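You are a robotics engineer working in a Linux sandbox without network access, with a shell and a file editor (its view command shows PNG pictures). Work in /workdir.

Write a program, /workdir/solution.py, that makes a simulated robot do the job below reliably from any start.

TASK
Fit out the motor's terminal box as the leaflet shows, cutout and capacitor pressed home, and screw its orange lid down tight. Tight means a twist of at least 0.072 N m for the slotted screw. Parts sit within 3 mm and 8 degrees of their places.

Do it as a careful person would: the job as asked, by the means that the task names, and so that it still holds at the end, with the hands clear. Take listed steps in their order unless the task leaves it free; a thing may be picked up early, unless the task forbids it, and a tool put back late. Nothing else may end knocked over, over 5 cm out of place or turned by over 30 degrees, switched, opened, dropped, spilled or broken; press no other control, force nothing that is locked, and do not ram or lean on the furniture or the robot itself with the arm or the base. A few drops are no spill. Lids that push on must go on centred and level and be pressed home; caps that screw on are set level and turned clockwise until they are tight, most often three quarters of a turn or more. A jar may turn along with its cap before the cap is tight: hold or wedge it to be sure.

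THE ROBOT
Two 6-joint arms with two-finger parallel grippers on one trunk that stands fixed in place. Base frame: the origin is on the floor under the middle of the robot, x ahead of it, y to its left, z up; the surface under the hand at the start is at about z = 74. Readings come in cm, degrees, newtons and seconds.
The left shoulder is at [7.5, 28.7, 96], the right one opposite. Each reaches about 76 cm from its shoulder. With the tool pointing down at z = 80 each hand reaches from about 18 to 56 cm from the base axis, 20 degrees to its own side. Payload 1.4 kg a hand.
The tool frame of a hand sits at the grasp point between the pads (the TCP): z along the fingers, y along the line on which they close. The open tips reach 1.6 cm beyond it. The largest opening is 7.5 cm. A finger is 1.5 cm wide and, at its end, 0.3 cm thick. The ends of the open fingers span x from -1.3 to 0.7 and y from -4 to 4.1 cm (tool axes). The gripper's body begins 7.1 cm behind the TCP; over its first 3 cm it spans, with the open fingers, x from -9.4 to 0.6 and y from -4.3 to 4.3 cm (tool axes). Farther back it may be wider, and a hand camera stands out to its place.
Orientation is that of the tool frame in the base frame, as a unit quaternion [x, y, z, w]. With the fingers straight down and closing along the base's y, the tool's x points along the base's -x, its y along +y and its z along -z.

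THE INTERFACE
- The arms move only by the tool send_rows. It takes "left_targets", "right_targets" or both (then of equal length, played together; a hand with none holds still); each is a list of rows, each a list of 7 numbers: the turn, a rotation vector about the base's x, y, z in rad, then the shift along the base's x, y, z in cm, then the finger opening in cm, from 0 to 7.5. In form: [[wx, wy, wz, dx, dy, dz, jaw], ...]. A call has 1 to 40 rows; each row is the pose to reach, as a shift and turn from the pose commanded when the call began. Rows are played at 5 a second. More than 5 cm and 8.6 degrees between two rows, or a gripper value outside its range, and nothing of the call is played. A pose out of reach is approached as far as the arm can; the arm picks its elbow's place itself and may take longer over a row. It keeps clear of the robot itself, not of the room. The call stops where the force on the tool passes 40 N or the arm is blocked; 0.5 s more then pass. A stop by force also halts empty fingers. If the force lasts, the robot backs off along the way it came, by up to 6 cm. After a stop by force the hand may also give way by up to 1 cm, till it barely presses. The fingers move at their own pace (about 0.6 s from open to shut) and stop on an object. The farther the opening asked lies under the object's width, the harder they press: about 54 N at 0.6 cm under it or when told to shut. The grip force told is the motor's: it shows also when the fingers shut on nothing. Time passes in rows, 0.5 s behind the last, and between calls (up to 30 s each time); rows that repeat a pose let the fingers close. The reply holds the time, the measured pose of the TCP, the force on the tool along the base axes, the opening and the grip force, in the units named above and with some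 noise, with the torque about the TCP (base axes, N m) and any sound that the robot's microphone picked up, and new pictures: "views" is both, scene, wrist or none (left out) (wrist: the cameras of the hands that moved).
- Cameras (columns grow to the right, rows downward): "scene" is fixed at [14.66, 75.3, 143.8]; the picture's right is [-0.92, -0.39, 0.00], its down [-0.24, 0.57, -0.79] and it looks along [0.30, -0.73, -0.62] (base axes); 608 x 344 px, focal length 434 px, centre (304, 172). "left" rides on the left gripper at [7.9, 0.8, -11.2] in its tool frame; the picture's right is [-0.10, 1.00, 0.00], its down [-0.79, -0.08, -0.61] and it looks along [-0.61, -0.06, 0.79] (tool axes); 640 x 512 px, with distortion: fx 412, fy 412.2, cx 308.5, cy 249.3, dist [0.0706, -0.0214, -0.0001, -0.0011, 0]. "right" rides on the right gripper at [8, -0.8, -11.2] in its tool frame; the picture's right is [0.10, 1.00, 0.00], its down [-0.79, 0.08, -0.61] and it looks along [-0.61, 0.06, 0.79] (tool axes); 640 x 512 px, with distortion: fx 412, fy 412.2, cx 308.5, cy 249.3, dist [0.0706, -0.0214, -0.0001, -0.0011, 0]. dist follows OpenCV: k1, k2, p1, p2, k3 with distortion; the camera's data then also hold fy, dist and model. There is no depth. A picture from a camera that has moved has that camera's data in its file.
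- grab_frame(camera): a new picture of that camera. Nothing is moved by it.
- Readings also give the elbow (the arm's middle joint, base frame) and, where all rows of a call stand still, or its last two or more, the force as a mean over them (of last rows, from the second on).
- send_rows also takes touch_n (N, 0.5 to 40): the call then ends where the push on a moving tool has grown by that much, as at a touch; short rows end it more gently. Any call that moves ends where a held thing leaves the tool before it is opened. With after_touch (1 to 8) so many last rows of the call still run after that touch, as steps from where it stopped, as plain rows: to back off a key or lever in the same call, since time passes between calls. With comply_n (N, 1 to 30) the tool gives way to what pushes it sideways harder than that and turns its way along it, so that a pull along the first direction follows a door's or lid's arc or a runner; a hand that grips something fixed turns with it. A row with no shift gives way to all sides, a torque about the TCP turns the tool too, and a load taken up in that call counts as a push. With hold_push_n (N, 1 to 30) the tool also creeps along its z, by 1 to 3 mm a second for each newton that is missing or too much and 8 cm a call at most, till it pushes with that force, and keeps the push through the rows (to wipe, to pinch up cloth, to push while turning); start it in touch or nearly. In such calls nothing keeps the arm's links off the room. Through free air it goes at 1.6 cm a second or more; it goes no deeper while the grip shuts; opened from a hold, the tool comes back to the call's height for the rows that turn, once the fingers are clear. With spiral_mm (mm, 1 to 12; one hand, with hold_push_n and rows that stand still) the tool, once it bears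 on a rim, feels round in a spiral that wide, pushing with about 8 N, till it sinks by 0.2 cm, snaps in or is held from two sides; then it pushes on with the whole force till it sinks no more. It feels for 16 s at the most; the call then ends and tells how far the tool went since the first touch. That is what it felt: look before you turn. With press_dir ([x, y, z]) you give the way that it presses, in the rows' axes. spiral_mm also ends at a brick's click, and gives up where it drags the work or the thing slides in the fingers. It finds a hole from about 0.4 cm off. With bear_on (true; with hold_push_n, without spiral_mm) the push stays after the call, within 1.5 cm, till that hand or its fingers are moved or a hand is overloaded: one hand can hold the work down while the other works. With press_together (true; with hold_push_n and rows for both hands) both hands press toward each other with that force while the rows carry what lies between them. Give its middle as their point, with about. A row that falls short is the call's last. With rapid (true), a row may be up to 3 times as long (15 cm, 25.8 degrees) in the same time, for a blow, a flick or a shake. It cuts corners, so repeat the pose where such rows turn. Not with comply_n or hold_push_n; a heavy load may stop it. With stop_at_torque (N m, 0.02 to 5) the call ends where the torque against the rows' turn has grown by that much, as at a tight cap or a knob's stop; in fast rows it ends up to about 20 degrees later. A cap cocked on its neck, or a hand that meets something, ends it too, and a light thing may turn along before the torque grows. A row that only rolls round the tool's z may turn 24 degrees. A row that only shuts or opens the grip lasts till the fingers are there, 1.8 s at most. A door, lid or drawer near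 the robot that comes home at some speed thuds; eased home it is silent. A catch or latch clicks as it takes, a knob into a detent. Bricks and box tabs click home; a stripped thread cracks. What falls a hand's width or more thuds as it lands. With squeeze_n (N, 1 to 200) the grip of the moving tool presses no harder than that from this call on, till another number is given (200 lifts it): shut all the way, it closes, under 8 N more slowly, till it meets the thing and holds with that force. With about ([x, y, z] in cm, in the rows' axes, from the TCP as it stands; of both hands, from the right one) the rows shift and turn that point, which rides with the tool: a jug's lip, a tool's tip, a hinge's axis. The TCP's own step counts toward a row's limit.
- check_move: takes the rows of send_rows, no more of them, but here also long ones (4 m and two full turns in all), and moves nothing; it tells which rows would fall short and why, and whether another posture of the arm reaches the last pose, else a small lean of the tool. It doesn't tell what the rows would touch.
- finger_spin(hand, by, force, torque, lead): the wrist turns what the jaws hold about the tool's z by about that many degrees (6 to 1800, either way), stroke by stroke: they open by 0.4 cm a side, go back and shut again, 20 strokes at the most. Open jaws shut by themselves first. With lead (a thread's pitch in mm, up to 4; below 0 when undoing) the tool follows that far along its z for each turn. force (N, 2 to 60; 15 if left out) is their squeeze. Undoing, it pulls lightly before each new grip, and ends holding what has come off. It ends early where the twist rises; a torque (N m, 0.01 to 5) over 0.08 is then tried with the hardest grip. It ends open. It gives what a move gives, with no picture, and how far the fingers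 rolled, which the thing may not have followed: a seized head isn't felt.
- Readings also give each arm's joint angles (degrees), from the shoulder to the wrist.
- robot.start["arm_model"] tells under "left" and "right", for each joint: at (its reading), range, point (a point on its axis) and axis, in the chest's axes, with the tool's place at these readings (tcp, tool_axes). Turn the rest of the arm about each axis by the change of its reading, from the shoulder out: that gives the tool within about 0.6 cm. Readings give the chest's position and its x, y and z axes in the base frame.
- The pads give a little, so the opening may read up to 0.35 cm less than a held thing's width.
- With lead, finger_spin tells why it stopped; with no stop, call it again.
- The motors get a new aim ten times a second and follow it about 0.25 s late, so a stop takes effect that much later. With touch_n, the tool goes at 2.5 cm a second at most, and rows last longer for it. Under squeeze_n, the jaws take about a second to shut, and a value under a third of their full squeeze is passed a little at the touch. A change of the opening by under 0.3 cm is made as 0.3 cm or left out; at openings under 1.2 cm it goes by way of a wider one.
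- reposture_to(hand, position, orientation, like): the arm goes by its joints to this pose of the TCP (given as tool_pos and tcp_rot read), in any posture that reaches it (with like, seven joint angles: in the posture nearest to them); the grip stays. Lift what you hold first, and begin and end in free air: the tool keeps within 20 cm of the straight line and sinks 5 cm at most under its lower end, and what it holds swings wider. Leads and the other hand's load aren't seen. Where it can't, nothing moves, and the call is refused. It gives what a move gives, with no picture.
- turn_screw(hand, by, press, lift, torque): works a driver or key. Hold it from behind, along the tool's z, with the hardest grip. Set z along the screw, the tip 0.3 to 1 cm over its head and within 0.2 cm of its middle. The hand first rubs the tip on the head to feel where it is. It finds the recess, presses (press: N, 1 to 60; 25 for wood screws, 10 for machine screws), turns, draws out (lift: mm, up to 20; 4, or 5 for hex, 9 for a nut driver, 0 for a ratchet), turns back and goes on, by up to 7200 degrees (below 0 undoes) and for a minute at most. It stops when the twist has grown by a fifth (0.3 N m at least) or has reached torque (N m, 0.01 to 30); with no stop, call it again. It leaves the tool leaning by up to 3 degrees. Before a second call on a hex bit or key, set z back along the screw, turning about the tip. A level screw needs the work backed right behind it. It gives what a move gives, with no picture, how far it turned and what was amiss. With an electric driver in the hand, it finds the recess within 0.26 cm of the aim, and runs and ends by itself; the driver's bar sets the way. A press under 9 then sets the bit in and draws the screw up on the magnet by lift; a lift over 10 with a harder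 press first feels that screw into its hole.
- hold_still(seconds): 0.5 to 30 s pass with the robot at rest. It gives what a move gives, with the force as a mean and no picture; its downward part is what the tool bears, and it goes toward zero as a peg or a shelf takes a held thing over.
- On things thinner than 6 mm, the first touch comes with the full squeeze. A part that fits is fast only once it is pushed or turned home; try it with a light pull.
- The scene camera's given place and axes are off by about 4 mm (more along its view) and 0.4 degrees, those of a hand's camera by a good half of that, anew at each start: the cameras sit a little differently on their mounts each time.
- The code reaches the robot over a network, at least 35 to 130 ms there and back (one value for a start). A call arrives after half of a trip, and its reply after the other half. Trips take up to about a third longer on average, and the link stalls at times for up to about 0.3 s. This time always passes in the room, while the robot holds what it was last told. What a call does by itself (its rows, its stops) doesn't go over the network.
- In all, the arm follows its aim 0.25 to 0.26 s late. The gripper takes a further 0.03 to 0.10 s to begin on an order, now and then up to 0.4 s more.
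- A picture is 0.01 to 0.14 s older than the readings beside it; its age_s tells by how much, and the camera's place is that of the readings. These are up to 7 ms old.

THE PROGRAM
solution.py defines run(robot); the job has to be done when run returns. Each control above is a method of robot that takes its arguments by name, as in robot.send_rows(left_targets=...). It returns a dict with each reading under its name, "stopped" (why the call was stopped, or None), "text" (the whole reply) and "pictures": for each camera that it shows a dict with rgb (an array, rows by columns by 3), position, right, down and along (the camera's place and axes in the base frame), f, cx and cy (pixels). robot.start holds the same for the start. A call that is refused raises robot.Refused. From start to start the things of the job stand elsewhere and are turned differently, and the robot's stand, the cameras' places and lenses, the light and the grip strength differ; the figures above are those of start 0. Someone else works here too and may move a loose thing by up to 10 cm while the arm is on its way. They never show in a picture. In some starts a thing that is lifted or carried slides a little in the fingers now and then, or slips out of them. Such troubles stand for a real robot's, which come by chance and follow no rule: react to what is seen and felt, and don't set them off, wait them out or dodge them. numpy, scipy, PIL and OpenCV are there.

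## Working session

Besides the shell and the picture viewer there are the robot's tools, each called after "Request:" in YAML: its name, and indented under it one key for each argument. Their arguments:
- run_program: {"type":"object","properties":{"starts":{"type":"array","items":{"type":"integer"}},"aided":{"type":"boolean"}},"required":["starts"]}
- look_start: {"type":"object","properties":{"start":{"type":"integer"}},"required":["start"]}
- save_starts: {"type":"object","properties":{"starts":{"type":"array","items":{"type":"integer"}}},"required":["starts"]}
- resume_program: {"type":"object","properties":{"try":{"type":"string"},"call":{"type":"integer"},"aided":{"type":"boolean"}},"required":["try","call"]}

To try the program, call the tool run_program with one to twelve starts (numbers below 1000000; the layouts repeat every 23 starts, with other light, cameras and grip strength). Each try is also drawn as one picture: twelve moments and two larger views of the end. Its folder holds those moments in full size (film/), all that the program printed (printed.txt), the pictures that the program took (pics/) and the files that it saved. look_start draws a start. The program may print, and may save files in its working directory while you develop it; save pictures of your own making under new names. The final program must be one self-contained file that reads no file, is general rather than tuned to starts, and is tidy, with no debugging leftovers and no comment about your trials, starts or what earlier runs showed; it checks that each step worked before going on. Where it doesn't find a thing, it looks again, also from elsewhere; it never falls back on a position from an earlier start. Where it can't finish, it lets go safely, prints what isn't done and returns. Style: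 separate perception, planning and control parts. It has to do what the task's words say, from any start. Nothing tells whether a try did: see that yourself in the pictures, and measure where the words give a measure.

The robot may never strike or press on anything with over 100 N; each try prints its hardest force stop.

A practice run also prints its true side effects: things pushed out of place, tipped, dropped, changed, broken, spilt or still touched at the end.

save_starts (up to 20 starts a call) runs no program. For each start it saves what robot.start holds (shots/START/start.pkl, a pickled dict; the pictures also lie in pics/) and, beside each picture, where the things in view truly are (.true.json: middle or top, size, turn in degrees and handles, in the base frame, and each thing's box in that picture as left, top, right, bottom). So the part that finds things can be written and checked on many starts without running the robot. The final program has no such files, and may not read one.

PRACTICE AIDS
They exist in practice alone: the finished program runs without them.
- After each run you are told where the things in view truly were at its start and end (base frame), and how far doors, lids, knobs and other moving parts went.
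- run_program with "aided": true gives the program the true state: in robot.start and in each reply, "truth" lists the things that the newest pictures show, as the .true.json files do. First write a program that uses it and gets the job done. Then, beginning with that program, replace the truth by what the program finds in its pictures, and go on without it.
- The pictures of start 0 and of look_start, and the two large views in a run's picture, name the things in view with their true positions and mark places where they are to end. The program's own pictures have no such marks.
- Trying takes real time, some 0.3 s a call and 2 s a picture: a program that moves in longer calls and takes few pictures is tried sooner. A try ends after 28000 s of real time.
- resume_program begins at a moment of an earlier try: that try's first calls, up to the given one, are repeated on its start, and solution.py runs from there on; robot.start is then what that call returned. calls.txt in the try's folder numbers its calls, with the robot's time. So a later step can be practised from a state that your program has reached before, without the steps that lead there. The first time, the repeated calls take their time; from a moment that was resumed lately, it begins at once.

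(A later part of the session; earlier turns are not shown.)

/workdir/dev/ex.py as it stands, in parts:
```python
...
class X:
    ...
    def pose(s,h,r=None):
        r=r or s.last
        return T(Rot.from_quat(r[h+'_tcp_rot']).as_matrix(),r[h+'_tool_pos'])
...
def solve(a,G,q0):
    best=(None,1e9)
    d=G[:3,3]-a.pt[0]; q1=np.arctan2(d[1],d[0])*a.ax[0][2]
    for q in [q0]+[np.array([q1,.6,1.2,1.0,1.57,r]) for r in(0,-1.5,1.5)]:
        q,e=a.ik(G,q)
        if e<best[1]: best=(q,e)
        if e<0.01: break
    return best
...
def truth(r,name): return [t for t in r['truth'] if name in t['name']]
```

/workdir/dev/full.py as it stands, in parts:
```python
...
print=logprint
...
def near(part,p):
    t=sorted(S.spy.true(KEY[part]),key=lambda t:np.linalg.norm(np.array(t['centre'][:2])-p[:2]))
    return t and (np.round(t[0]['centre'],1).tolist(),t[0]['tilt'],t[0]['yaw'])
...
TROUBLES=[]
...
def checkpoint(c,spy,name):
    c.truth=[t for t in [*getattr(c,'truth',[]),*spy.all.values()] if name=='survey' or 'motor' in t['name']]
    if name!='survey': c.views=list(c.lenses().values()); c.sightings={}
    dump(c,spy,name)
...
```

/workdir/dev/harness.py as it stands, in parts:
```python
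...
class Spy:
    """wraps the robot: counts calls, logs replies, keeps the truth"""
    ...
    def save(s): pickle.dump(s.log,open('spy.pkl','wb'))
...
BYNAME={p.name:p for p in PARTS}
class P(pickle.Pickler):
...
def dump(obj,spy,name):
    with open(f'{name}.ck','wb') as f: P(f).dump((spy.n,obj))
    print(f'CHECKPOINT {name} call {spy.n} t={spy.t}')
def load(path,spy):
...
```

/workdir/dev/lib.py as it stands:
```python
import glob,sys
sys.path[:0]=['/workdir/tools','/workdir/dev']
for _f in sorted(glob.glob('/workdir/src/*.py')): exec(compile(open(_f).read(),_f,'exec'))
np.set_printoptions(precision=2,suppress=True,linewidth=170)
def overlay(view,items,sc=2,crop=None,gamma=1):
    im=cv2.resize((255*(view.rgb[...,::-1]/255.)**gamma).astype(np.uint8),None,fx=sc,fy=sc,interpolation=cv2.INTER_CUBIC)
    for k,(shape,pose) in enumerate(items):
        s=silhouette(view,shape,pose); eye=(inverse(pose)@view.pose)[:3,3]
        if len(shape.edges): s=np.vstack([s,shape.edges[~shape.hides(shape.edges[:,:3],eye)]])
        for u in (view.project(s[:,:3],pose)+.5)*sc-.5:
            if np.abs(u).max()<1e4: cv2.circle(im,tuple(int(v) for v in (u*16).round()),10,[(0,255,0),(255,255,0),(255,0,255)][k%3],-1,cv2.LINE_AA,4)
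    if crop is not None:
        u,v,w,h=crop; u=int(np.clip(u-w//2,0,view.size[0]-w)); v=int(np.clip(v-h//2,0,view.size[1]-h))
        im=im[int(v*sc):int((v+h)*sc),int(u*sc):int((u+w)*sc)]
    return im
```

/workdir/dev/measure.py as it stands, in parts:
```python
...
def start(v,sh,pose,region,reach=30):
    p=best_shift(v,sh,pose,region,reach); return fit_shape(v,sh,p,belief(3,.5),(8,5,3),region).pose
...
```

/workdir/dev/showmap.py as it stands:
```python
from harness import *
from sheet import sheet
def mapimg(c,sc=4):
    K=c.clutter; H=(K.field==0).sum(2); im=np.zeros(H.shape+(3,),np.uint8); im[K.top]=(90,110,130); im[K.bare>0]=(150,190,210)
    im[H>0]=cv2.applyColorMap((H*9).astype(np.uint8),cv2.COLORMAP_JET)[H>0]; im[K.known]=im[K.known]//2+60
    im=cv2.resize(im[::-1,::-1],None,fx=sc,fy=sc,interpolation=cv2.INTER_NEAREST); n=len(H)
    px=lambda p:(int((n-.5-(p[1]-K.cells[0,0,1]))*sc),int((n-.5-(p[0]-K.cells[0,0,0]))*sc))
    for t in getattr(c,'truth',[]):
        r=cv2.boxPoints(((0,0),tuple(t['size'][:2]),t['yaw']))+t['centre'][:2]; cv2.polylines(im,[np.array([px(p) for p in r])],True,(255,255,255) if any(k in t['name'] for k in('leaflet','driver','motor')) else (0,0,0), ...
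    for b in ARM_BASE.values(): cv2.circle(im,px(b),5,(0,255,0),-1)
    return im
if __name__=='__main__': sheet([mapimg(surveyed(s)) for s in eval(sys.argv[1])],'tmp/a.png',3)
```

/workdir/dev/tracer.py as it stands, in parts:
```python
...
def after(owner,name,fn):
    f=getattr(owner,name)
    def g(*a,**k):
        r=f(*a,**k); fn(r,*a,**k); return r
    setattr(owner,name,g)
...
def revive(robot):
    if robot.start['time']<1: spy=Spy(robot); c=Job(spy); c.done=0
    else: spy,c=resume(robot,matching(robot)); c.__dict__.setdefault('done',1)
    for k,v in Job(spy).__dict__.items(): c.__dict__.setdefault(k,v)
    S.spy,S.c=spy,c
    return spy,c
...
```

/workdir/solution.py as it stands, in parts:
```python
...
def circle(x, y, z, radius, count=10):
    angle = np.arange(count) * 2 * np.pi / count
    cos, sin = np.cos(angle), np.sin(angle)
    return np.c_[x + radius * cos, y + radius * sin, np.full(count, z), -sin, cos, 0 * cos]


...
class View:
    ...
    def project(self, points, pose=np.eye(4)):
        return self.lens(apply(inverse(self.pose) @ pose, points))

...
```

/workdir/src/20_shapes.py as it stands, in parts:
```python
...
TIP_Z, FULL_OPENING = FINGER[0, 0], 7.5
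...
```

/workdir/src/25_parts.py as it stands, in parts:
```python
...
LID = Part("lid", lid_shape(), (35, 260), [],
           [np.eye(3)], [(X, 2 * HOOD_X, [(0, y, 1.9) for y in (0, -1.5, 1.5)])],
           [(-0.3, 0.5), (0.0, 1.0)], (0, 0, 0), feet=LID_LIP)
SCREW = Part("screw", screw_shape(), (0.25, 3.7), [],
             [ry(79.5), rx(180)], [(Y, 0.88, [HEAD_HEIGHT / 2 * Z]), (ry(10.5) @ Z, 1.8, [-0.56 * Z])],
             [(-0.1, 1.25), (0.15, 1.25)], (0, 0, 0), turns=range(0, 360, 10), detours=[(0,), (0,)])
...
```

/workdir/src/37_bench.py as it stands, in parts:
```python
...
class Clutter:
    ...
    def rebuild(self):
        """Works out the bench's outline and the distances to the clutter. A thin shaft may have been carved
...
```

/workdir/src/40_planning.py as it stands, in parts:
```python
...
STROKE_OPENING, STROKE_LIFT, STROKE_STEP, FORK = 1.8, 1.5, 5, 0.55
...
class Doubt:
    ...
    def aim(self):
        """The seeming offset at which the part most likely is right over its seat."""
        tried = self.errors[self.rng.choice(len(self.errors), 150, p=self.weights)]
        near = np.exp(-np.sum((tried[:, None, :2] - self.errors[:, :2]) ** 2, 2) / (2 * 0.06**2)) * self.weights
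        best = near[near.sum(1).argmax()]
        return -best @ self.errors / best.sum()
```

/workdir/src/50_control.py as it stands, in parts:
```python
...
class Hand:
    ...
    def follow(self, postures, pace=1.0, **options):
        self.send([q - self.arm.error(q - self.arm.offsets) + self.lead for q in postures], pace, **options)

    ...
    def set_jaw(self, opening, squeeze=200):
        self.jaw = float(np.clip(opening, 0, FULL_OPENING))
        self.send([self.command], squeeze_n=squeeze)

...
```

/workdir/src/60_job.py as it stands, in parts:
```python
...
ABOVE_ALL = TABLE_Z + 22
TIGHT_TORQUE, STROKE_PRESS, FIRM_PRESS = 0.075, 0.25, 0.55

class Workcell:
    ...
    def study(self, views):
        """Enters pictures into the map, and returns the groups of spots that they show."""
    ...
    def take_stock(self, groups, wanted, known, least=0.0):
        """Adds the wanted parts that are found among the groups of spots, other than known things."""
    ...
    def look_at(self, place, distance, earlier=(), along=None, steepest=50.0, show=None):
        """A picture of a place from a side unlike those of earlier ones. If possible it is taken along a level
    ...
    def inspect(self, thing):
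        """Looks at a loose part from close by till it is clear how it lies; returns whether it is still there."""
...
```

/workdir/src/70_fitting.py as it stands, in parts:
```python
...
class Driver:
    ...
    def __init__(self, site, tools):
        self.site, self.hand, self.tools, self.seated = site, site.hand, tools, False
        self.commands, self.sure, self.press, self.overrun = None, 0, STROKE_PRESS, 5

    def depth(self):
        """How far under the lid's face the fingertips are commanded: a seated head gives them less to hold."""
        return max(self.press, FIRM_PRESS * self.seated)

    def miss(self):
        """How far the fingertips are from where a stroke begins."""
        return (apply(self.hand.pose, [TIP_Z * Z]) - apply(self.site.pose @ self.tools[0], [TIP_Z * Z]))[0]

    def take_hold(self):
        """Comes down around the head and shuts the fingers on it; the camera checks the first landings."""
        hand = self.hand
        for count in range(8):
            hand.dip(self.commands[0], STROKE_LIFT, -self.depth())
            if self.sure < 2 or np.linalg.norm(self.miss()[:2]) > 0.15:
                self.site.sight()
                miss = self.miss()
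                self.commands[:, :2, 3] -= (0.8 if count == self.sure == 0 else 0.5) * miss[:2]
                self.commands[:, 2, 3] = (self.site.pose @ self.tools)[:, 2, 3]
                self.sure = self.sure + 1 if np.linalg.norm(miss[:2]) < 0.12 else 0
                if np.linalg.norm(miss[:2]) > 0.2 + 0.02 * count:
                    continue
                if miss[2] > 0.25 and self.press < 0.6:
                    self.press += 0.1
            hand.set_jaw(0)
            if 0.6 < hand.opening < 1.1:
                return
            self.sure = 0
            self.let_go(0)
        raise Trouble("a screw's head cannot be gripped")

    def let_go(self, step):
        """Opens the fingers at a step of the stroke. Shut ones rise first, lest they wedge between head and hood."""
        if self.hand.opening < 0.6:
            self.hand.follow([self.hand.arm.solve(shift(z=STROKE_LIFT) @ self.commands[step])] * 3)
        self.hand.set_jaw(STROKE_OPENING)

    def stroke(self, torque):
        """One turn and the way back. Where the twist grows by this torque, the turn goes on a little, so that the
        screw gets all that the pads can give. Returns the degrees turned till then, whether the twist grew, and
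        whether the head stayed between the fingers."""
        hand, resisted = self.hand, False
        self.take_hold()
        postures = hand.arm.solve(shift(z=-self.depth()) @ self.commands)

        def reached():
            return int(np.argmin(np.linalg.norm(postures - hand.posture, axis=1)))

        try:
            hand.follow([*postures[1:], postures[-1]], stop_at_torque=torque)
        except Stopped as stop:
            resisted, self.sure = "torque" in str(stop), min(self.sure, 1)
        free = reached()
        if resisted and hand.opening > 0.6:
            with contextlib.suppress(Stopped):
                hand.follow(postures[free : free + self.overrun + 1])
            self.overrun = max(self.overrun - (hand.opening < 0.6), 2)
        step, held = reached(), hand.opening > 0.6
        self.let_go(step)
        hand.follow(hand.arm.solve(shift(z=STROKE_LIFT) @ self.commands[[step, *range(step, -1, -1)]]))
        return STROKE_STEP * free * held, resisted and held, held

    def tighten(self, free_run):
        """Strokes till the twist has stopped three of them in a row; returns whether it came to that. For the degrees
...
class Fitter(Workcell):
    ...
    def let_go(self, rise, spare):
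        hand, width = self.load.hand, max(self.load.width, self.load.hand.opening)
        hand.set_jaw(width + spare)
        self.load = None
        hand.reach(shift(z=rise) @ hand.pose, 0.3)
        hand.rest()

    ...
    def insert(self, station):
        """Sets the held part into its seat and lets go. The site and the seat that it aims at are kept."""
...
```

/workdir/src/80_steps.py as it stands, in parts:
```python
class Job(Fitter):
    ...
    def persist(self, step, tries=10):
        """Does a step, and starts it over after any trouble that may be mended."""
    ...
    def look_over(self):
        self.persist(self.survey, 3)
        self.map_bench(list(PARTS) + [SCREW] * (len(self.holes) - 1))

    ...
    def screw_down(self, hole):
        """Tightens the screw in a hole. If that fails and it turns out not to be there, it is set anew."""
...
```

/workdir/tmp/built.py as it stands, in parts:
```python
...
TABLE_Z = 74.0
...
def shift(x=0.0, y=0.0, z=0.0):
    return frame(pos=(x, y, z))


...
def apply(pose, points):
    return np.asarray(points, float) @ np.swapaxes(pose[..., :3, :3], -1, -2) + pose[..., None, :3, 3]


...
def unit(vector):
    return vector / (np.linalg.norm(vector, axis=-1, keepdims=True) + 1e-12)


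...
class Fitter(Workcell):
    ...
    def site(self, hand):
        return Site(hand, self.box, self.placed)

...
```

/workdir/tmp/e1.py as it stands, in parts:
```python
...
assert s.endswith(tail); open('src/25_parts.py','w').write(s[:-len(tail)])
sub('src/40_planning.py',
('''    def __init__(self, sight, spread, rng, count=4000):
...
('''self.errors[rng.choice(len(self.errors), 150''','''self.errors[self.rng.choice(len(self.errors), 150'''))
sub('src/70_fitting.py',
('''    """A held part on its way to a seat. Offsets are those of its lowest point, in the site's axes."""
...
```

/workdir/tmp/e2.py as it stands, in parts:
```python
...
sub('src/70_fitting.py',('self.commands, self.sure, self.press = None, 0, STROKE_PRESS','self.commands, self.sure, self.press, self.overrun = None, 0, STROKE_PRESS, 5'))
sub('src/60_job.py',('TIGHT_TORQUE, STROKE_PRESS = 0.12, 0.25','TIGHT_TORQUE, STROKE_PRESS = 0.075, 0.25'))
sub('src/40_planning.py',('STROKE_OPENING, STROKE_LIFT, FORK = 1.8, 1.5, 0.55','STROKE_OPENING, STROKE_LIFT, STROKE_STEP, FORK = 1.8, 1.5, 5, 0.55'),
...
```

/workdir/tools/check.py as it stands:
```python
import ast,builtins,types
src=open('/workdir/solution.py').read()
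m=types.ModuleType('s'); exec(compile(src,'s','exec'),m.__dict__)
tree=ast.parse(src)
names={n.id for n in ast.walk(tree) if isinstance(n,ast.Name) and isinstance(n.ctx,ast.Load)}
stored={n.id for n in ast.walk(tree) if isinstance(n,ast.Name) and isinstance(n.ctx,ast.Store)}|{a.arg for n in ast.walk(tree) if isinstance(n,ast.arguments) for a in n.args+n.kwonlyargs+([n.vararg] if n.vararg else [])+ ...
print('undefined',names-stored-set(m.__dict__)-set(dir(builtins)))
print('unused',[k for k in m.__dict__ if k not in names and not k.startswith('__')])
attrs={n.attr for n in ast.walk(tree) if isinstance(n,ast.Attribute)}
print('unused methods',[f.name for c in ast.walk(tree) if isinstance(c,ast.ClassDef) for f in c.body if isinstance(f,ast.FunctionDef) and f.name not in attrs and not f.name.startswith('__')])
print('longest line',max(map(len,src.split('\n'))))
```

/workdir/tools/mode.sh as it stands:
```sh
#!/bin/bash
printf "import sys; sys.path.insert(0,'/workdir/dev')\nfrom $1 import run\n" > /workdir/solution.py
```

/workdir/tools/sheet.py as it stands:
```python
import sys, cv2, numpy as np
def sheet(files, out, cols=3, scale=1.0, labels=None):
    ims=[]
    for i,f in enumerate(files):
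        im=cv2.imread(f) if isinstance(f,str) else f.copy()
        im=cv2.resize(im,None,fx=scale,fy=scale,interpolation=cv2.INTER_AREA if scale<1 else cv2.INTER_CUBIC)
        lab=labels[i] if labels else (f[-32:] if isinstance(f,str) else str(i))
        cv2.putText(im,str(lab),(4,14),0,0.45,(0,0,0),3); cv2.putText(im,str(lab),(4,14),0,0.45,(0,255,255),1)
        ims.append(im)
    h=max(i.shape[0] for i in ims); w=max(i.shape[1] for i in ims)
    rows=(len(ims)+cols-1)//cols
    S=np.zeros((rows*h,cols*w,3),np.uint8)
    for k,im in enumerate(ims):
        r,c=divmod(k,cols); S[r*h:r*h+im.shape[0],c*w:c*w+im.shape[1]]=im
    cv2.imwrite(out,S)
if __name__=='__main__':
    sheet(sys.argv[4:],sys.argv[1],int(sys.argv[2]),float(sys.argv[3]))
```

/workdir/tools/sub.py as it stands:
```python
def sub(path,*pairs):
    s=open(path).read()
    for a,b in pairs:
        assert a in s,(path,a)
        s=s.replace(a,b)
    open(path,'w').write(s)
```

```bash
cd /workdir; cp -r src tmp/src_093; cat tools/sub.py; python - <<'E'
import sys; sys.path.insert(0,'tools')
from sub import sub
sub('src/70_fitting.py',
('''        self.commands, self.sure, self.press, self.overrun = None, 0, STROKE_PRESS, 5
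''','''        self.commands, self.sure, self.press, self.overrun = None, 0, STROKE_PRESS, 5
        self.aim, self.ahead = HeadAim(), unit((site.pose @ tools[0])[:3, 0] * (-1, -1, 0))
'''),
('''        """How far the fingertips are from where a stroke begins."""
        return (apply(self.hand.pose, [TIP_Z * Z]) - apply(self.site.pose @ self.tools[0], [TIP_Z * Z]))[0]
''','''        """How far the fingertips are from where a stroke begins."""
        tips = apply(self.hand.pose, [TIP_Z * Z]) - apply(self.site.pose @ self.tools[0], [TIP_Z * Z])
        return tips[0] - self.aim.best * self.ahead

    def learn(self, miss, held):
        """Shifts the strokes by what a grip with this miss has told about where the head is."""
        before = self.aim.best
        self.aim.note(before + miss @ self.ahead, held)
        self.commands[:, :3, 3] += (self.aim.best - before) * self.ahead
'''),
('''        """Comes down around the head and shuts the fingers on it; the camera checks the first landings."""
        hand = self.hand
        for count in range(8):
''','''        """Comes down around the head and shuts the fingers on it; the camera checks the first landings. Returns
        the miss of the one that took."""
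        hand = self.hand
        for count in range(12):
'''),
('''                if np.linalg.norm(miss[:2]) > 0.2 + 0.02 * count:
''','''                if np.linalg.norm(miss[:2]) > 0.2 - 0.04 * self.seated + 0.02 * count:
'''),
('''            hand.set_jaw(0)
            if 0.6 < hand.opening < 1.1:
                return
            self.sure = 0
            self.let_go(0)
''','''            miss = self.miss()
            with contextlib.suppress(Stopped):
                hand.set_jaw(0)
            if 0.6 < hand.opening < 1.1:
                return miss
            self.let_go(0)
            self.learn(miss, False)
            self.sure, self.press = 0, min(self.depth() + 0.12, HARDEST_STROKE)
'''),
('''        if self.hand.opening < 0.6:
            self.hand.follow([self.hand.arm.solve(shift(z=STROKE_LIFT) @ self.commands[step])] * 3)
        self.hand.set_jaw(STROKE_OPENING)
''','''        with contextlib.suppress(Stopped):
            if self.hand.opening < 0.6:
                self.hand.follow([self.hand.arm.solve(shift(z=STROKE_LIFT) @ self.commands[step])] * 3)
        with contextlib.suppress(Stopped):
            self.hand.set_jaw(STROKE_OPENING)
'''),
('''        hand, resisted = self.hand, False
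        self.take_hold()
''','''        hand, resisted, miss = self.hand, False, self.take_hold()
'''),
('''        hand.follow(hand.arm.solve(shift(z=STROKE_LIFT) @ self.commands[[step, *range(step, -1, -1)]]))
        return''','''        hand.follow(hand.arm.solve(shift(z=STROKE_LIFT) @ self.commands[[step, *range(step, -1, -1)]]))
        if resisted or not held:
            self.learn(miss, held)
        return'''),
)
sub('src/60_job.py',('TIGHT_TORQUE, STROKE_PRESS, FIRM_PRESS = 0.075, 0.25, 0.55','TIGHT_TORQUE, STROKE_PRESS, FIRM_PRESS, HARDEST_STROKE = 0.075, 0.25, 0.55, 0.95'))
open('src/40_planning.py','a').write('''

class HeadAim:
    """Guesses at how far beyond its seeming place, seen from the hand's camera, a screw's head is best gripped.
    Each grip that holds or slips makes some of them less likely."""

    places = np.linspace(-0.45, 0.45, 31)

    def __init__(self):
        self.best = -0.03
        self.weights = 0.02 + np.exp(-0.5 * ((self.places - self.best) / 0.12) ** 2)

    def chances(self, place):
        return 0.03 + 0.8 * np.exp(-(((self.places - place) / 0.22) ** 2))

    def note(self, place, held):
        self.weights = self.weights * (self.chances(place) if held else 1 - self.chances(place))
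        self.weights /= self.weights.sum()
        self.best = max(self.places, key=lambda aim: self.weights @ self.chances(aim))
''')
E
python tools/check.py; python - <<'E'
import sys; sys.path.insert(0,'/workdir/dev')
from lib import *
for seq in ('PPPPPPPP','PHPPHHPH','HHPPPP'):
    a=HeadAim(); out=[]
    for s in seq: a.note(a.best,s=='H'); out.append(round(a.best,2))
    print(seq,out)
E
```

```text
def sub(path,*pairs):
    s=open(path).read()
    for a,b in pairs:
        assert a in s,(path,a)
        s=s.replace(a,b)
    open(path,'w').write(s)
undefined set()
unused []
unused methods []
longest line 138
PPPPPPPP [np.float64(-0.03), np.float64(0.03), np.float64(-0.24), np.float64(0.21), np.float64(-0.24), np.float64(0.27), np.float64(-0.27), np.float64(0.27)]
PHPPHHPH [np.float64(-0.03), np.float64(-0.03), np.float64(-0.03), np.float64(-0.03), np.float64(-0.03), np.float64(-0.03), np.float64(-0.03), np.float64(-0.03)]
HHPPPP [np.float64(-0.03), np.float64(-0.03), np.float64(-0.03), np.float64(-0.03), np.float64(-0.03), np.float64(-0.03)]
```

```bash
cd /workdir; cat > dev/exp35.py <<'E'
from full import *
import copy
after(Driver,'learn',lambda r,d,miss,held:print(f'   learn {held} ahead {miss@d.ahead:+.2f} z {miss[2]:.2f} open {d.hand.opening} -> aim {d.aim.best:+.2f} depth {d.depth():.2f}'))
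def run(robot):
    Spy.cap=1750
    try:
        spy,c=revive(robot)
        c.look_over(); c.done=1; checkpoint(c,spy,'survey')
        y=c.box[1,3]; hole={-5:None,5:2}.get(int(round(y)))
        lid=[t for t in c.loose if t.part is LID][0].pose[:2,3]
        if abs(y)<2: hole=3 if robot.start['pictures']['scene']['position'][0]>35 else 1
        say('box',c.box[:2,3],'hole',hole,'scene',robot.start['pictures']['scene']['position'])
        keep=(copy.copy(c.clutter),list(c.loose)); keep[0].free=keep[0].free.copy(); keep[0].explained=dict(keep[0].explained)
        shots=[]; after(Hand,'look',lambda v,h:shots.append((tag[0],v)) if tag[0] else None); tag=['stock']
        def vet(t):
            tag[0]=('inspect',tuple(t.pose[:2,3].round(1))); p=t.pose[:2,3].copy(); ok=c.inspect(t)
            say(' screw',p,f'{t.score:.2f}',ok,t.pose[:2,3],near(SCREW,t.pose[:3,3]))
        for t in [t for t in c.loose if t.part is SCREW and (hole is None or t.pose[1,3]<y-38)]: vet(t)
        for place in [(-7,-45),(-7,-53)]+([(2,-44),(-14,-48)] if hole is None else []):
            views=[]
            for _ in range(3):
                tag[0]='search'; views.append(c.look_at(np.array([*(c.box[:2,3]+place),TABLE_Z]),28,views))
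                for t in c.take_stock(c.study(views),[SCREW],c.loose):
                    if t.pose[1,3]<y-38: vet(t)
        tag[0]=None
        with open('shots.pkl','wb') as f: P(f).dump((spy.n,shots))
        c.clutter,c.loose=keep; c.lost=[]; c.impostors=[]; c.clutter.rebuild()
        if hole is not None:
            c.persist(c.cover)
            for _ in range(3):
                c.screw_down(c.holes[hole]); say('down',spy.n,spy.t,truth(SCREW))
    except Exception: say(traceback.format_exc(limit=-3))
    say(len(TROUBLES),TROUBLES[:12]); spy.save()
E
tools/mode.sh exp35; python - <<'E'
import json,glob
for r in ('091_start199','091_start203'):
    print(r, open(f'/workdir/runs/{r}/log.txt').read()[:100])
import pickle
for s in glob.glob('/workdir/shots/*')[:3]: print(s)
import sys; sys.path.insert(0,'/workdir/dev')
from harness import *
for r in ('091_start199','091_start203','087_start190'):
    c=load(f'/workdir/runs/{r}/s1.ck',None); print(r,c.scene.pose[:3,3],c.box[:3,3])
E
```

```text
091_start199 [0 t=0] ===== look over the bench
[64 t=129] stock [('screw', [40.0, -3.0]), ('screw', [38.0, -9.0])
091_start203 [0 t=0] ===== look over the bench
[65 t=129] stock [('ommet', [44.0, -4.0]), ('screw', [40.0, -5.0])
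/workdir/shots/3
/workdir/shots/8
/workdir/shots/5
091_start199 [  9.43  65.35 136.65] [50.37 -0.06 88.6 ]
091_start203 [ 23.03   1.27 187.93] [55.51  4.95 88.6 ]
087_start190 [ 25.72   3.6  181.79] [50.65 -5.07 88.6 ]
```

```bash
cd /workdir; sed -i "s/hole=3 if robot.start\['pictures'\]\['scene'\]\['position'\]\[0\]>35 else 1/hole=1 if np.linalg.norm(np.array(robot.start['pictures']['scene']['position'])-(9.43,65.35,136.65))<1 else 3/" dev/exp35.py; grep -n "hole=1" dev/exp35.py; cat solution.py; python -c "
import sys,os; sys.path.insert(0,'/workdir/dev'); os.chdir('/workdir/tmp'); import exp35"
```

```text
11:        if abs(y)<2: hole=1 if np.linalg.norm(np.array(robot.start['pictures']['scene']['position'])-(9.43,65.35,136.65))<1 else 3
import sys; sys.path.insert(0,'/workdir/dev')
from exp35 import run
```

Request:
run_program:
  starts: [213,219,203,199]
  aided: true

```text
start 213: the program ran to its end; ended at 379 s after 165 calls; force stops 0; side effects: st pole tipped; st pole was pushed out of place; picture: runs/094_start213/film.png
truly, at the start (base frame, cm): terminal block middle [38.4, -10.6, 74.7], turned -107.0 degrees; cable grommet middle [33.3, 11.4, 74.9], turned -93.0 degrees; hooded box lid middle [54.1, -24.9, 75.7], turned -178.0 degrees; thermal cutout middle [55.4, 27.9, 74.9], turned -138.0 degrees; run capacitor middle [44.4, 15.1, 75.5], turned -148.0 degrees; slotted screw middle [36.4, -24.4, 74.4], turned -72.0 degrees; slotted screw middle [39.7, 1.9, 74.3], turned 167.0 degrees; slotted screw middle [49.9, -37.8, 74.4], turned 154.0 degrees; flat screwdriver middle [60.0, 18.2, 85.3], turned -86.0 degrees; open pump motor middle [50.5, -5.9, 81.3], turned -90.0 degrees; blue wound pole middle [40.1, -50.0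, 76.8], turned 0.0 degrees; blue wound pole middle [47.1, -50.0, 76.8], turned 0.0 degrees; cross screwdriver middle [57.7, -50.5, 84.8], turned -107.0 degrees; yellow wound pole middle [47.1, -57.0, 76.8], turned 0.0 degrees
truly, at the end (base frame, cm): terminal block middle [38.4, -10.6, 74.7], turned -107.0 degrees; cable grommet middle [33.3, 11.4, 74.9], turned -93.0 degrees; hooded box lid middle [54.1, -24.9, 75.7], turned -178.0 degrees; thermal cutout middle [55.4, 27.9, 74.9], turned -138.0 degrees; run capacitor middle [44.4, 15.1, 75.5], turned -148.0 degrees; slotted screw middle [36.4, -24.4, 74.4], turned -72.0 degrees; slotted screw middle [39.7, 1.9, 74.3], turned 167.0 degrees; slotted screw middle [65.0, -5.3, 74.4], turned -126.0 degrees; slotted screw middle [49.9, -37.8, 74.4], turned 154.0 degrees; red wound pole middle [40.1, -64.0, 76.8], turned 0.0 degrees; yellow wound pole middle [40.1, -57.0, 76.8], turned 0.0 degrees; blue wound pole middle [43.9, -52.9, 75.6], turned 53.0 degrees; red wound pole middle [47.1, -64.0, 76.8], turned 0.0 degrees; yellow wound pole middle [47.1, -57.0, 76.8], turned 0.0 degrees; blue wound pole middle [47.3, -49.9, 76.8], turned 10.0 degrees; insulating disc middle [57.5, -60.0, 74.9], turned -90.0 degrees
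box [50.53 -5.14] hole None scene [ 15.15   8.96 178.2 ]
 screw [40.13  2.21] 0.76 True [39.87  1.87] ([39.7, 1.9, 74.3], 80, 167.0)
 screw [ 49.84 -38.62] 0.78 True [ 50.07 -38.28] ([49.9, -37.8, 74.4], 79, 154.0)
 screw [ 35.93 -24.15] 0.80 True [ 35.93 -23.75] ([36.4, -24.4, 74.4], 79, -72.0)
 screw [65.27 -4.92] 0.61 True [65.13 -5.17] ([65.0, -5.3, 74.4], 79, -126.0)
 screw [ 40.54 -50.43] 0.67 True [ 41.22 -50.42] ([39.7, 1.9, 74.3], 80, 167.0)
 screw [ 45.34 -50.48] 0.61 True [ 45.38 -50.46] ([39.7, 1.9, 74.3], 80, 167.0)
 screw [ 48.35 -49.73] 0.52 False [ 48.35 -49.73] ([49.9, -37.8, 74.4], 79, 154.0)
 screw [ 37.41 -57.9 ] 0.72 False [ 37.41 -57.9 ] ([39.7, 1.9, 74.3], 80, 167.0)
 screw [ 59.84 -70.67] 0.63 False [ 59.84 -70.67] ([49.9, -37.8, 74.4], 79, 154.0)
 screw [ 59.84 -70.67] 0.63 False [ 59.84 -70.67] ([39.7, 1.9, 74.3], 80, 167.0)
 screw [ 59.84 -70.67] 0.63 False [ 59.84 -70.67] ([39.7, 1.9, 74.3], 80, 167.0)
 screw [ 41.89 -57.86] 0.79 True [ 42.32 -56.36] ([39.7, 1.9, 74.3], 80, 167.0)
 screw [ 41.99 -65.88] 0.78 False [ 41.99 -65.88] ([39.7, 1.9, 74.3], 80, 167.0)
0 []

start 219: the program ran to its end; ended at 1417 s after 760 calls; force stops 0; side effects: st pole tipped; st pole tipped; st pole was pushed out of place; st pole was pushed out of place; picture: runs/094_start219/film.png
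truly, at the start (base frame, cm): terminal block middle [59.5, 14.8, 74.7], turned -143.0 degrees; cable grommet middle [33.3, 20.7, 74.9], turned 25.0 degrees; hooded box lid middle [52.6, -21.7, 75.7], turned 103.0 degrees; thermal cutout middle [47.6, 15.3, 74.9], turned 137.0 degrees; run capacitor middle [32.5, 6.4, 75.5], turned -149.0 degrees; slotted screw middle [32.5, -5.1, 74.4], turned 170.0 degrees; slotted screw middle [36.2, -1.4, 74.3], turned 134.0 degrees; slotted screw middle [66.0, -27.7, 74.3], turned 36.0 degrees; slotted screw middle [38.5, -6.0, 74.3], turned 150.0 degrees; open pump motor middle [50.5, -0.9, 81.3], turned -90.0 degrees; flat screwdriver middle [60.0, 23.2, 85.3], turned -86.0 degrees; blue wound pole middle [40.1, -45.0, 76.8], turned 0.0 degrees; blue wound pole middle [47.1, -45.0, 76.8], turned 0.0 degrees; cross screwdriver middle [57.7, -45.5, 84.8], turned -107.0 degrees
truly, at the end (base frame, cm): terminal block middle [59.5, 14.8, 74.7], turned -143.0 degrees; cable grommet middle [33.3, 20.7, 74.9], turned 25.0 degrees; hooded box lid middle [50.4, -0.1, 89.9], turned 90.0 degrees; thermal cutout middle [47.6, 15.3, 74.9], turned 137.0 degrees; run capacitor middle [32.5, 6.4, 75.5], turned -149.0 degrees; slotted screw middle [54.8, 5.5, 88.5], turned 115.0 degrees; open pump motor middle [50.5, -0.9, 81.3], turned -90.0 degrees; flat screwdriver middle [60.0, 23.2, 85.3], turned -86.0 degrees; leaflet middle [83.6, 4.8, 87.3], turned -101.0 degrees; blue wound pole middle [35.7, -45.0, 75.6], turned 180.0 degrees; yellow wound pole middle [40.1, -52.0, 76.8], turned 0.0 degrees; red wound pole middle [40.1, -59.0, 76.8], turned 0.0 degrees; blue wound pole middle [43.1, -45.0, 75.6], turned 180.0 degrees; yellow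 wound pole middle [47.1, -52.0, 76.8], turned 0.0 degrees; red wound pole middle [47.1, -59.0, 76.8], turned 0.0 degrees; cross screwdriver middle [57.7, -45.5, 84.8], turned -107.0 degrees
box [50.56 -0.  ] hole 3 scene [ 31.41  71.47 144.81]
 screw [ 38.56 -45.21] 0.75 True [ 38.58 -45.2 ] ([66.0, -27.7, 74.3], 80, 36.0)
 screw [ 49.29 -45.22] 0.71 True [ 48.89 -45.79] ([66.0, -27.7, 74.3], 80, 36.0)
 screw [ 42.83 -46.58] 0.76 False [ 42.83 -46.58] ([66.0, -27.7, 74.3], 80, 36.0)
 screw [ 45.83 -44.01] 0.64 False [ 45.83 -44.01] ([66.0, -27.7, 74.3], 80, 36.0)
 screw [ 45.65 -52.54] 0.74 True [ 45.62 -52.44] ([66.0, -27.7, 74.3], 80, 36.0)
 screw [ 40.77 -52.71] 0.57 True [ 41.05 -52.6 ] ([66.0, -27.7, 74.3], 80, 36.0)
down 651 1269.2 [(4.3, 5.5, -0.1, 0, -150.0)]
down 700 1337.0 [(4.3, 5.5, -0.1, 0, -151.0)]
down 760 1417.1 [(4.3, 5.5, -0.1, 0, -155.0)]
11 ['224:fingertips meet the lid before the s', '579:t hand): the held thing left the too', '589:t hand): the held thing left the too', '607:t hand): the held thing left the too', '617:t hand): the held thing left the too', '627:t hand): the held thing left the too', '662:t hand): the held thing left the too', '672:t hand): the held thing left the too', '712:t hand): the held thing left the too', '722:t hand): the held thing left the too', '740:t hand): the held thing left the too']

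start 203: the program ran to its end; ended at 1519 s after 769 calls; force stops 0; side effects: none; picture: runs/094_start203/film.png
truly, at the start (base frame, cm): terminal block middle [35.1, 8.3, 74.7], turned -117.0 degrees; cable grommet middle [44.3, -4.2, 74.9], turned 113.0 degrees; hooded box lid middle [65.3, -17.5, 75.7], turned 114.0 degrees; thermal cutout middle [46.1, 40.3, 74.9], turned -82.0 degrees; run capacitor middle [52.9, 31.8, 75.5], turned 31.0 degrees; slotted screw middle [38.4, -9.7, 74.3], turned -114.0 degrees; slotted screw middle [44.1, 13.1, 74.3], turned 154.0 degrees; yellow wound pole middle [45.1, -47.0, 76.8], turned 0.0 degrees; blue wound pole middle [45.1, -40.0, 76.8], turned 0.0 degrees; red wound pole middle [45.1, -54.0, 76.8], turned 0.0 degrees; yellow wound pole middle [52.1, -47.0, 76.8], turned 0.0 degrees; blue wound pole middle [52.1, -40.0, 76.8], turned 0.0 degrees; red wound pole middle [52.1, -54.0, 76.8], turned 0.0 degrees; cross screwdriver middle [62.7, -40.5, 84.8], turned -107.0 degrees
truly, at the end (base frame, cm): terminal block middle [35.1, 8.3, 74.7], turned -117.0 degrees; cable grommet middle [44.3, -4.2, 74.9], turned 113.0 degrees; hooded box lid middle [55.9, 5.3, 89.9], turned 95.0 degrees; thermal cutout middle [46.1, 40.3, 74.9], turned -82.0 degrees; run capacitor middle [52.9, 31.8, 75.5], turned 31.0 degrees; slotted screw middle [60.7, 0.2, 88.5], turned 173.0 degrees; slotted screw middle [38.4, -9.7, 74.3], turned -114.0 degrees; open pump motor middle [56.0, 4.3, 81.3], turned -85.0 degrees; leaflet middle [82.6, 15.2, 87.3], turned -80.0 degrees; flat screwdriver middle [65.0, 28.2, 85.3], turned -86.0 degrees; cross screwdriver middle [62.7, -40.5, 84.8], turned -107.0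 degrees; blue wound pole middle [52.1, -40.0, 76.8], turned 0.0 degrees
box [55.47  4.95] hole 2 scene [ 23.03   1.27 187.93]
 screw [ 43.51 -47.75] 0.66 True [ 43.74 -47.17] ([50.4, -28.2, 74.3], 80, -160.0)
down 654 1346.5 [(4.3, -5.5, -0.1, 0, -56.0)]
down 709 1432.0 [(4.3, -5.5, -0.1, 0, -88.0)]
down 769 1519.5 [(4.3, -5.4, -0.1, 0, -102.0)]
8 ['167:fingers did not close on the lid as ', '191:t hand): the held thing left the too', '492:ht hand): the held thing left the to', '666:ht hand): the held thing left the to', '679:ht hand): the held thing left the to', '723:ht hand): the held thing left the to', '731:ht hand): the held thing left the to', '739:ht hand): the held thing left the to']

start 199: the program ran to its end; ended at 910 s after 420 calls; force stops 0; side effects: none; picture: runs/094_start199/film.png
truly, at the start (base frame, cm): terminal block middle [38.5, 4.1, 74.7], turned -163.0 degrees; cable grommet middle [36.3, -21.7, 74.9], turned -35.0 degrees; hooded box lid middle [48.7, -30.4, 75.7], turned 70.0 degrees; thermal cutout middle [45.4, 31.3, 74.9], turned 167.0 degrees; run capacitor middle [48.4, 23.8, 75.5], turned 89.0 degrees; slotted screw middle [38.6, 17.3, 74.4], turned 5.0 degrees; slotted screw middle [39.5, -3.4, 74.3], turned 166.0 degrees; slotted screw middle [37.8, -8.3, 74.3], turned 160.0 degrees; slotted screw middle [29.9, -2.8, 74.3], turned 136.0 degrees; open pump motor middle [50.5, -0.9, 81.3], turned -90.0 degrees; flat screwdriver middle [60.0, 23.2, 85.3], turned -86.0 degrees; blue wound pole middle [40.1, -45.0, 76.8], turned 0.0 degrees; blue wound pole middle [47.1, -45.0, 76.8], turned 0.0 degrees; cross screwdriver middle [57.7, -45.5, 84.8], turned -107.0 degrees
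truly, at the end (base frame, cm): terminal block middle [38.5, 4.1, 74.7], turned -163.0 degrees; cable grommet middle [36.3, -21.7, 74.9], turned -35.0 degrees; hooded box lid middle [50.5, 0.0, 89.9], turned -91.0 degrees; thermal cutout middle [45.4, 31.3, 74.9], turned 167.0 degrees; run capacitor middle [48.4, 23.8, 75.5], turned 89.0 degrees; slotted screw middle [46.2, 5.5, 88.5], turned -132.0 degrees; open pump motor middle [50.5, -0.9, 81.3], turned -90.0 degrees; flat screwdriver middle [60.0, 23.2, 85.3], turned -86.0 degrees; leaflet middle [74.4, -10.3, 87.3], turned -100.0 degrees; blue wound pole middle [40.1, -45.0, 76.8], turned 0.0 degrees; yellow wound pole middle [40.1, -52.0, 76.8], turned 0.0 degrees; red wound pole middle [40.1, -59.0, 76.8], turned 0.0 degrees; blue wound pole middle [47.1, -45.0, 76.8], turned 0.0 degrees; yellow wound pole middle [47.1, -52.0, 76.8], turned 0.0 degrees; red wound pole middle [47.1, -59.0, 76.8], turned 0.0 degrees; cross screwdriver middle [57.7, -45.5, 84.8], turned -107.0 degrees
box [50.35 -0.09] hole 1 scene [  9.43  65.35 136.65]
 screw [ 45.7  -45.85] 0.68 True [ 45.57 -45.93] ([37.8, -8.3, 74.3], 80, 160.0)
 screw [ 71.76 -53.36] 0.64 False [ 71.76 -53.36] ([37.8, -8.3, 74.3], 80, 160.0)
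 screw [ 71.76 -53.36] 0.64 False [ 71.76 -53.36] ([37.8, -8.3, 74.3], 80, 160.0)
 screw [ 38.04 -52.19] 0.71 True [ 38.4 -52.8] ([37.8, -8.3, 74.3], 80, 160.0)
 screw [ 48.92 -59.71] 0.71 True [ 48.53 -58.15] ([37.8, -8.3, 74.3], 80, 160.0)
 screw [ 59.61 -64.74] 0.62 False [ 59.61 -64.74] ([37.8, -8.3, 74.3], 80, 160.0)
down 359 816.0 [(-4.3, 5.5, -0.1, 0, -36.0)]
down 390 866.6 [(-4.3, 5.5, -0.1, 0, -37.0)]
down 420 910.0 [(-4.3, 5.5, -0.1, 0, -39.0)]
1 ['327:t hand): the held thing left the too']
```

```bash
cd /workdir; cp tmp/built_093.py solution.py; cat > dev/t73.py <<'E'
from showmap import *
def shots(r):
    class U(pickle.Unpickler):
        def persistent_load(s,i): return BYNAME.get(i)
    return U(open(f'/workdir/runs/{r}/shots.pkl','rb')).load()[1]
if __name__=='__main__':
    ims=[]
    for r in ('094_start213','094_start219','094_start199'):
        for tag,v in shots(r):
            if tag!='search' and tag[1][1]<-42 and len(ims)<24 and abs(tag[1][0]-44)<7:
                im=v.rgb[...,::-1].copy(); u=v.project(np.array([[*tag[1],TABLE_Z+.3]]))[0]
                cv2.circle(im,tuple(int(x) for x in u),22,(0,255,0),1); cv2.putText(im,f'{r[-3:]} {tag[1][0]} {tag[1][1]} z{v.pose[2,3]-74:.0f}',(5,20),0,.7,(0,255,255),2)
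                ims.append(cv2.resize(im[:380],None,fx=.62,fy=.62,interpolation=cv2.INTER_AREA))
    sheet(ims,'tmp/a.png',4)
E
python dev/t73.py; grep -E "learn|->" runs/094_start219/log.txt | tail -48 | cut -c1-150
```

```text
 527 hold [ 0.06 -0.11  0.1 ] 0.77 0.780.12  -> (40, False, True) [(0.4, -170)]
 532 hold [-0.03  0.05  0.06] 0.77 0.780.12  -> (40, False, True) [(0.4, -170)]
 537 hold [ 0.09 -0.03  0.09] 0.77 0.780.12  -> (40, False, True) [(0.4, -170)]
 542 hold [ 0.02 -0.09  0.09] 0.77 0.780.12  -> (40, False, True) [(0.4, -170)]
 547 hold [ 0.05 -0.07  0.06] 0.77 0.780.12  -> (40, False, True) [(0.4, -170)]
 552 hold [-0.03  0.1   0.15] 0.77 0.780.12  -> (40, False, True) [(0.4, -170)]
 557 hold [-0.01  0.03  0.09] 0.77 0.780.12  -> (40, False, True) [(0.4, -170)]
 562 hold [0.03 0.04 0.07] 0.74 0.780.12  -> (40, False, True) [(0.4, -170)]
   learn True ahead -0.03 z 0.16 open 1.85 -> aim -0.03 depth 0.25
0.12  -> (35, True, True) [(0.4, -170)]
   learn False ahead -0.02 z 0.01 open 1.8 -> aim -0.03 depth 0.55
0.075  -> (0, False, False) [(-0.1, -148)]
   learn False ahead -0.06 z -0.02 open 1.8 -> aim +0.03 depth 0.55
0.075  -> (0, False, False) [(-0.1, -148)]
   learn True ahead +0.08 z 0.01 open 1.8 -> aim +0.09 depth 0.55
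0.075  -> (0, True, True) [(-0.1, -149)]
   learn False ahead +0.03 z 0.09 open 1.8 -> aim +0.03 depth 0.55
0.075  -> (0, False, False) [(-0.1, -150)]
   learn False ahead +0.06 z 0.12 open 1.8 -> aim -0.06 depth 0.55
0.075  -> (0, False, False) [(-0.1, -150)]
   learn False ahead -0.02 z -0.04 open 1.8 -> aim +0.06 depth 0.55
0.075  -> (0, False, False) [(-0.1, -150)]
   learn True ahead -0.05 z 0.01 open 1.8 -> aim +0.03 depth 0.55
0.075  -> (0, True, True) [(-0.1, -150)]
   learn True ahead -0.10 z -0.08 open 1.82 -> aim +0.00 depth 0.55
0.075  -> (0, True, True) [(-0.1, -150)]
   learn False ahead +0.13 z 0.07 open 1.8 -> aim -0.09 depth 0.55
0.075  -> (0, False, False) [(-0.1, -150)]
   learn False ahead +0.07 z 0.07 open 1.8 -> aim -0.15 depth 0.55
0.075  -> (0, False, False) [(-0.1, -151)]
   learn True ahead -0.00 z 0.05 open 1.85 -> aim -0.15 depth 0.55
0.075  -> (0, True, True) [(-0.1, -151)]
   learn True ahead +0.09 z -0.03 open 1.85 -> aim -0.15 depth 0.55
0.075  -> (0, True, True) [(-0.1, -151)]
   learn True ahead +0.03 z 0.01 open 1.8 -> aim -0.15 depth 0.55
0.075  -> (0, True, True) [(-0.1, -151)]
   learn False ahead +0.06 z -0.00 open 1.8 -> aim -0.09 depth 0.55
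0.075  -> (0, False, False) [(-0.1, -152)]
   learn False ahead +0.02 z 0.03 open 1.8 -> aim -0.12 depth 0.55
0.075  -> (0, False, False) [(-0.1, -152)]
   learn True ahead +0.02 z 0.08 open 1.75 -> aim -0.15 depth 0.55
0.075  -> (0, True, True) [(-0.1, -152)]
   learn False ahead +0.02 z -0.02 open 1.8 -> aim -0.06 depth 0.55
0.075  -> (0, False, False) [(-0.1, -154)]
   learn True ahead -0.02 z -0.06 open 1.8 -> aim -0.09 depth 0.55
0.075  -> (0, True, True) [(-0.1, -155)]
   learn True ahead +0.02 z 0.02 open 1.82 -> aim -0.09 depth 0.55
0.075  -> (0, True, True) [(-0.1, -155)]
```

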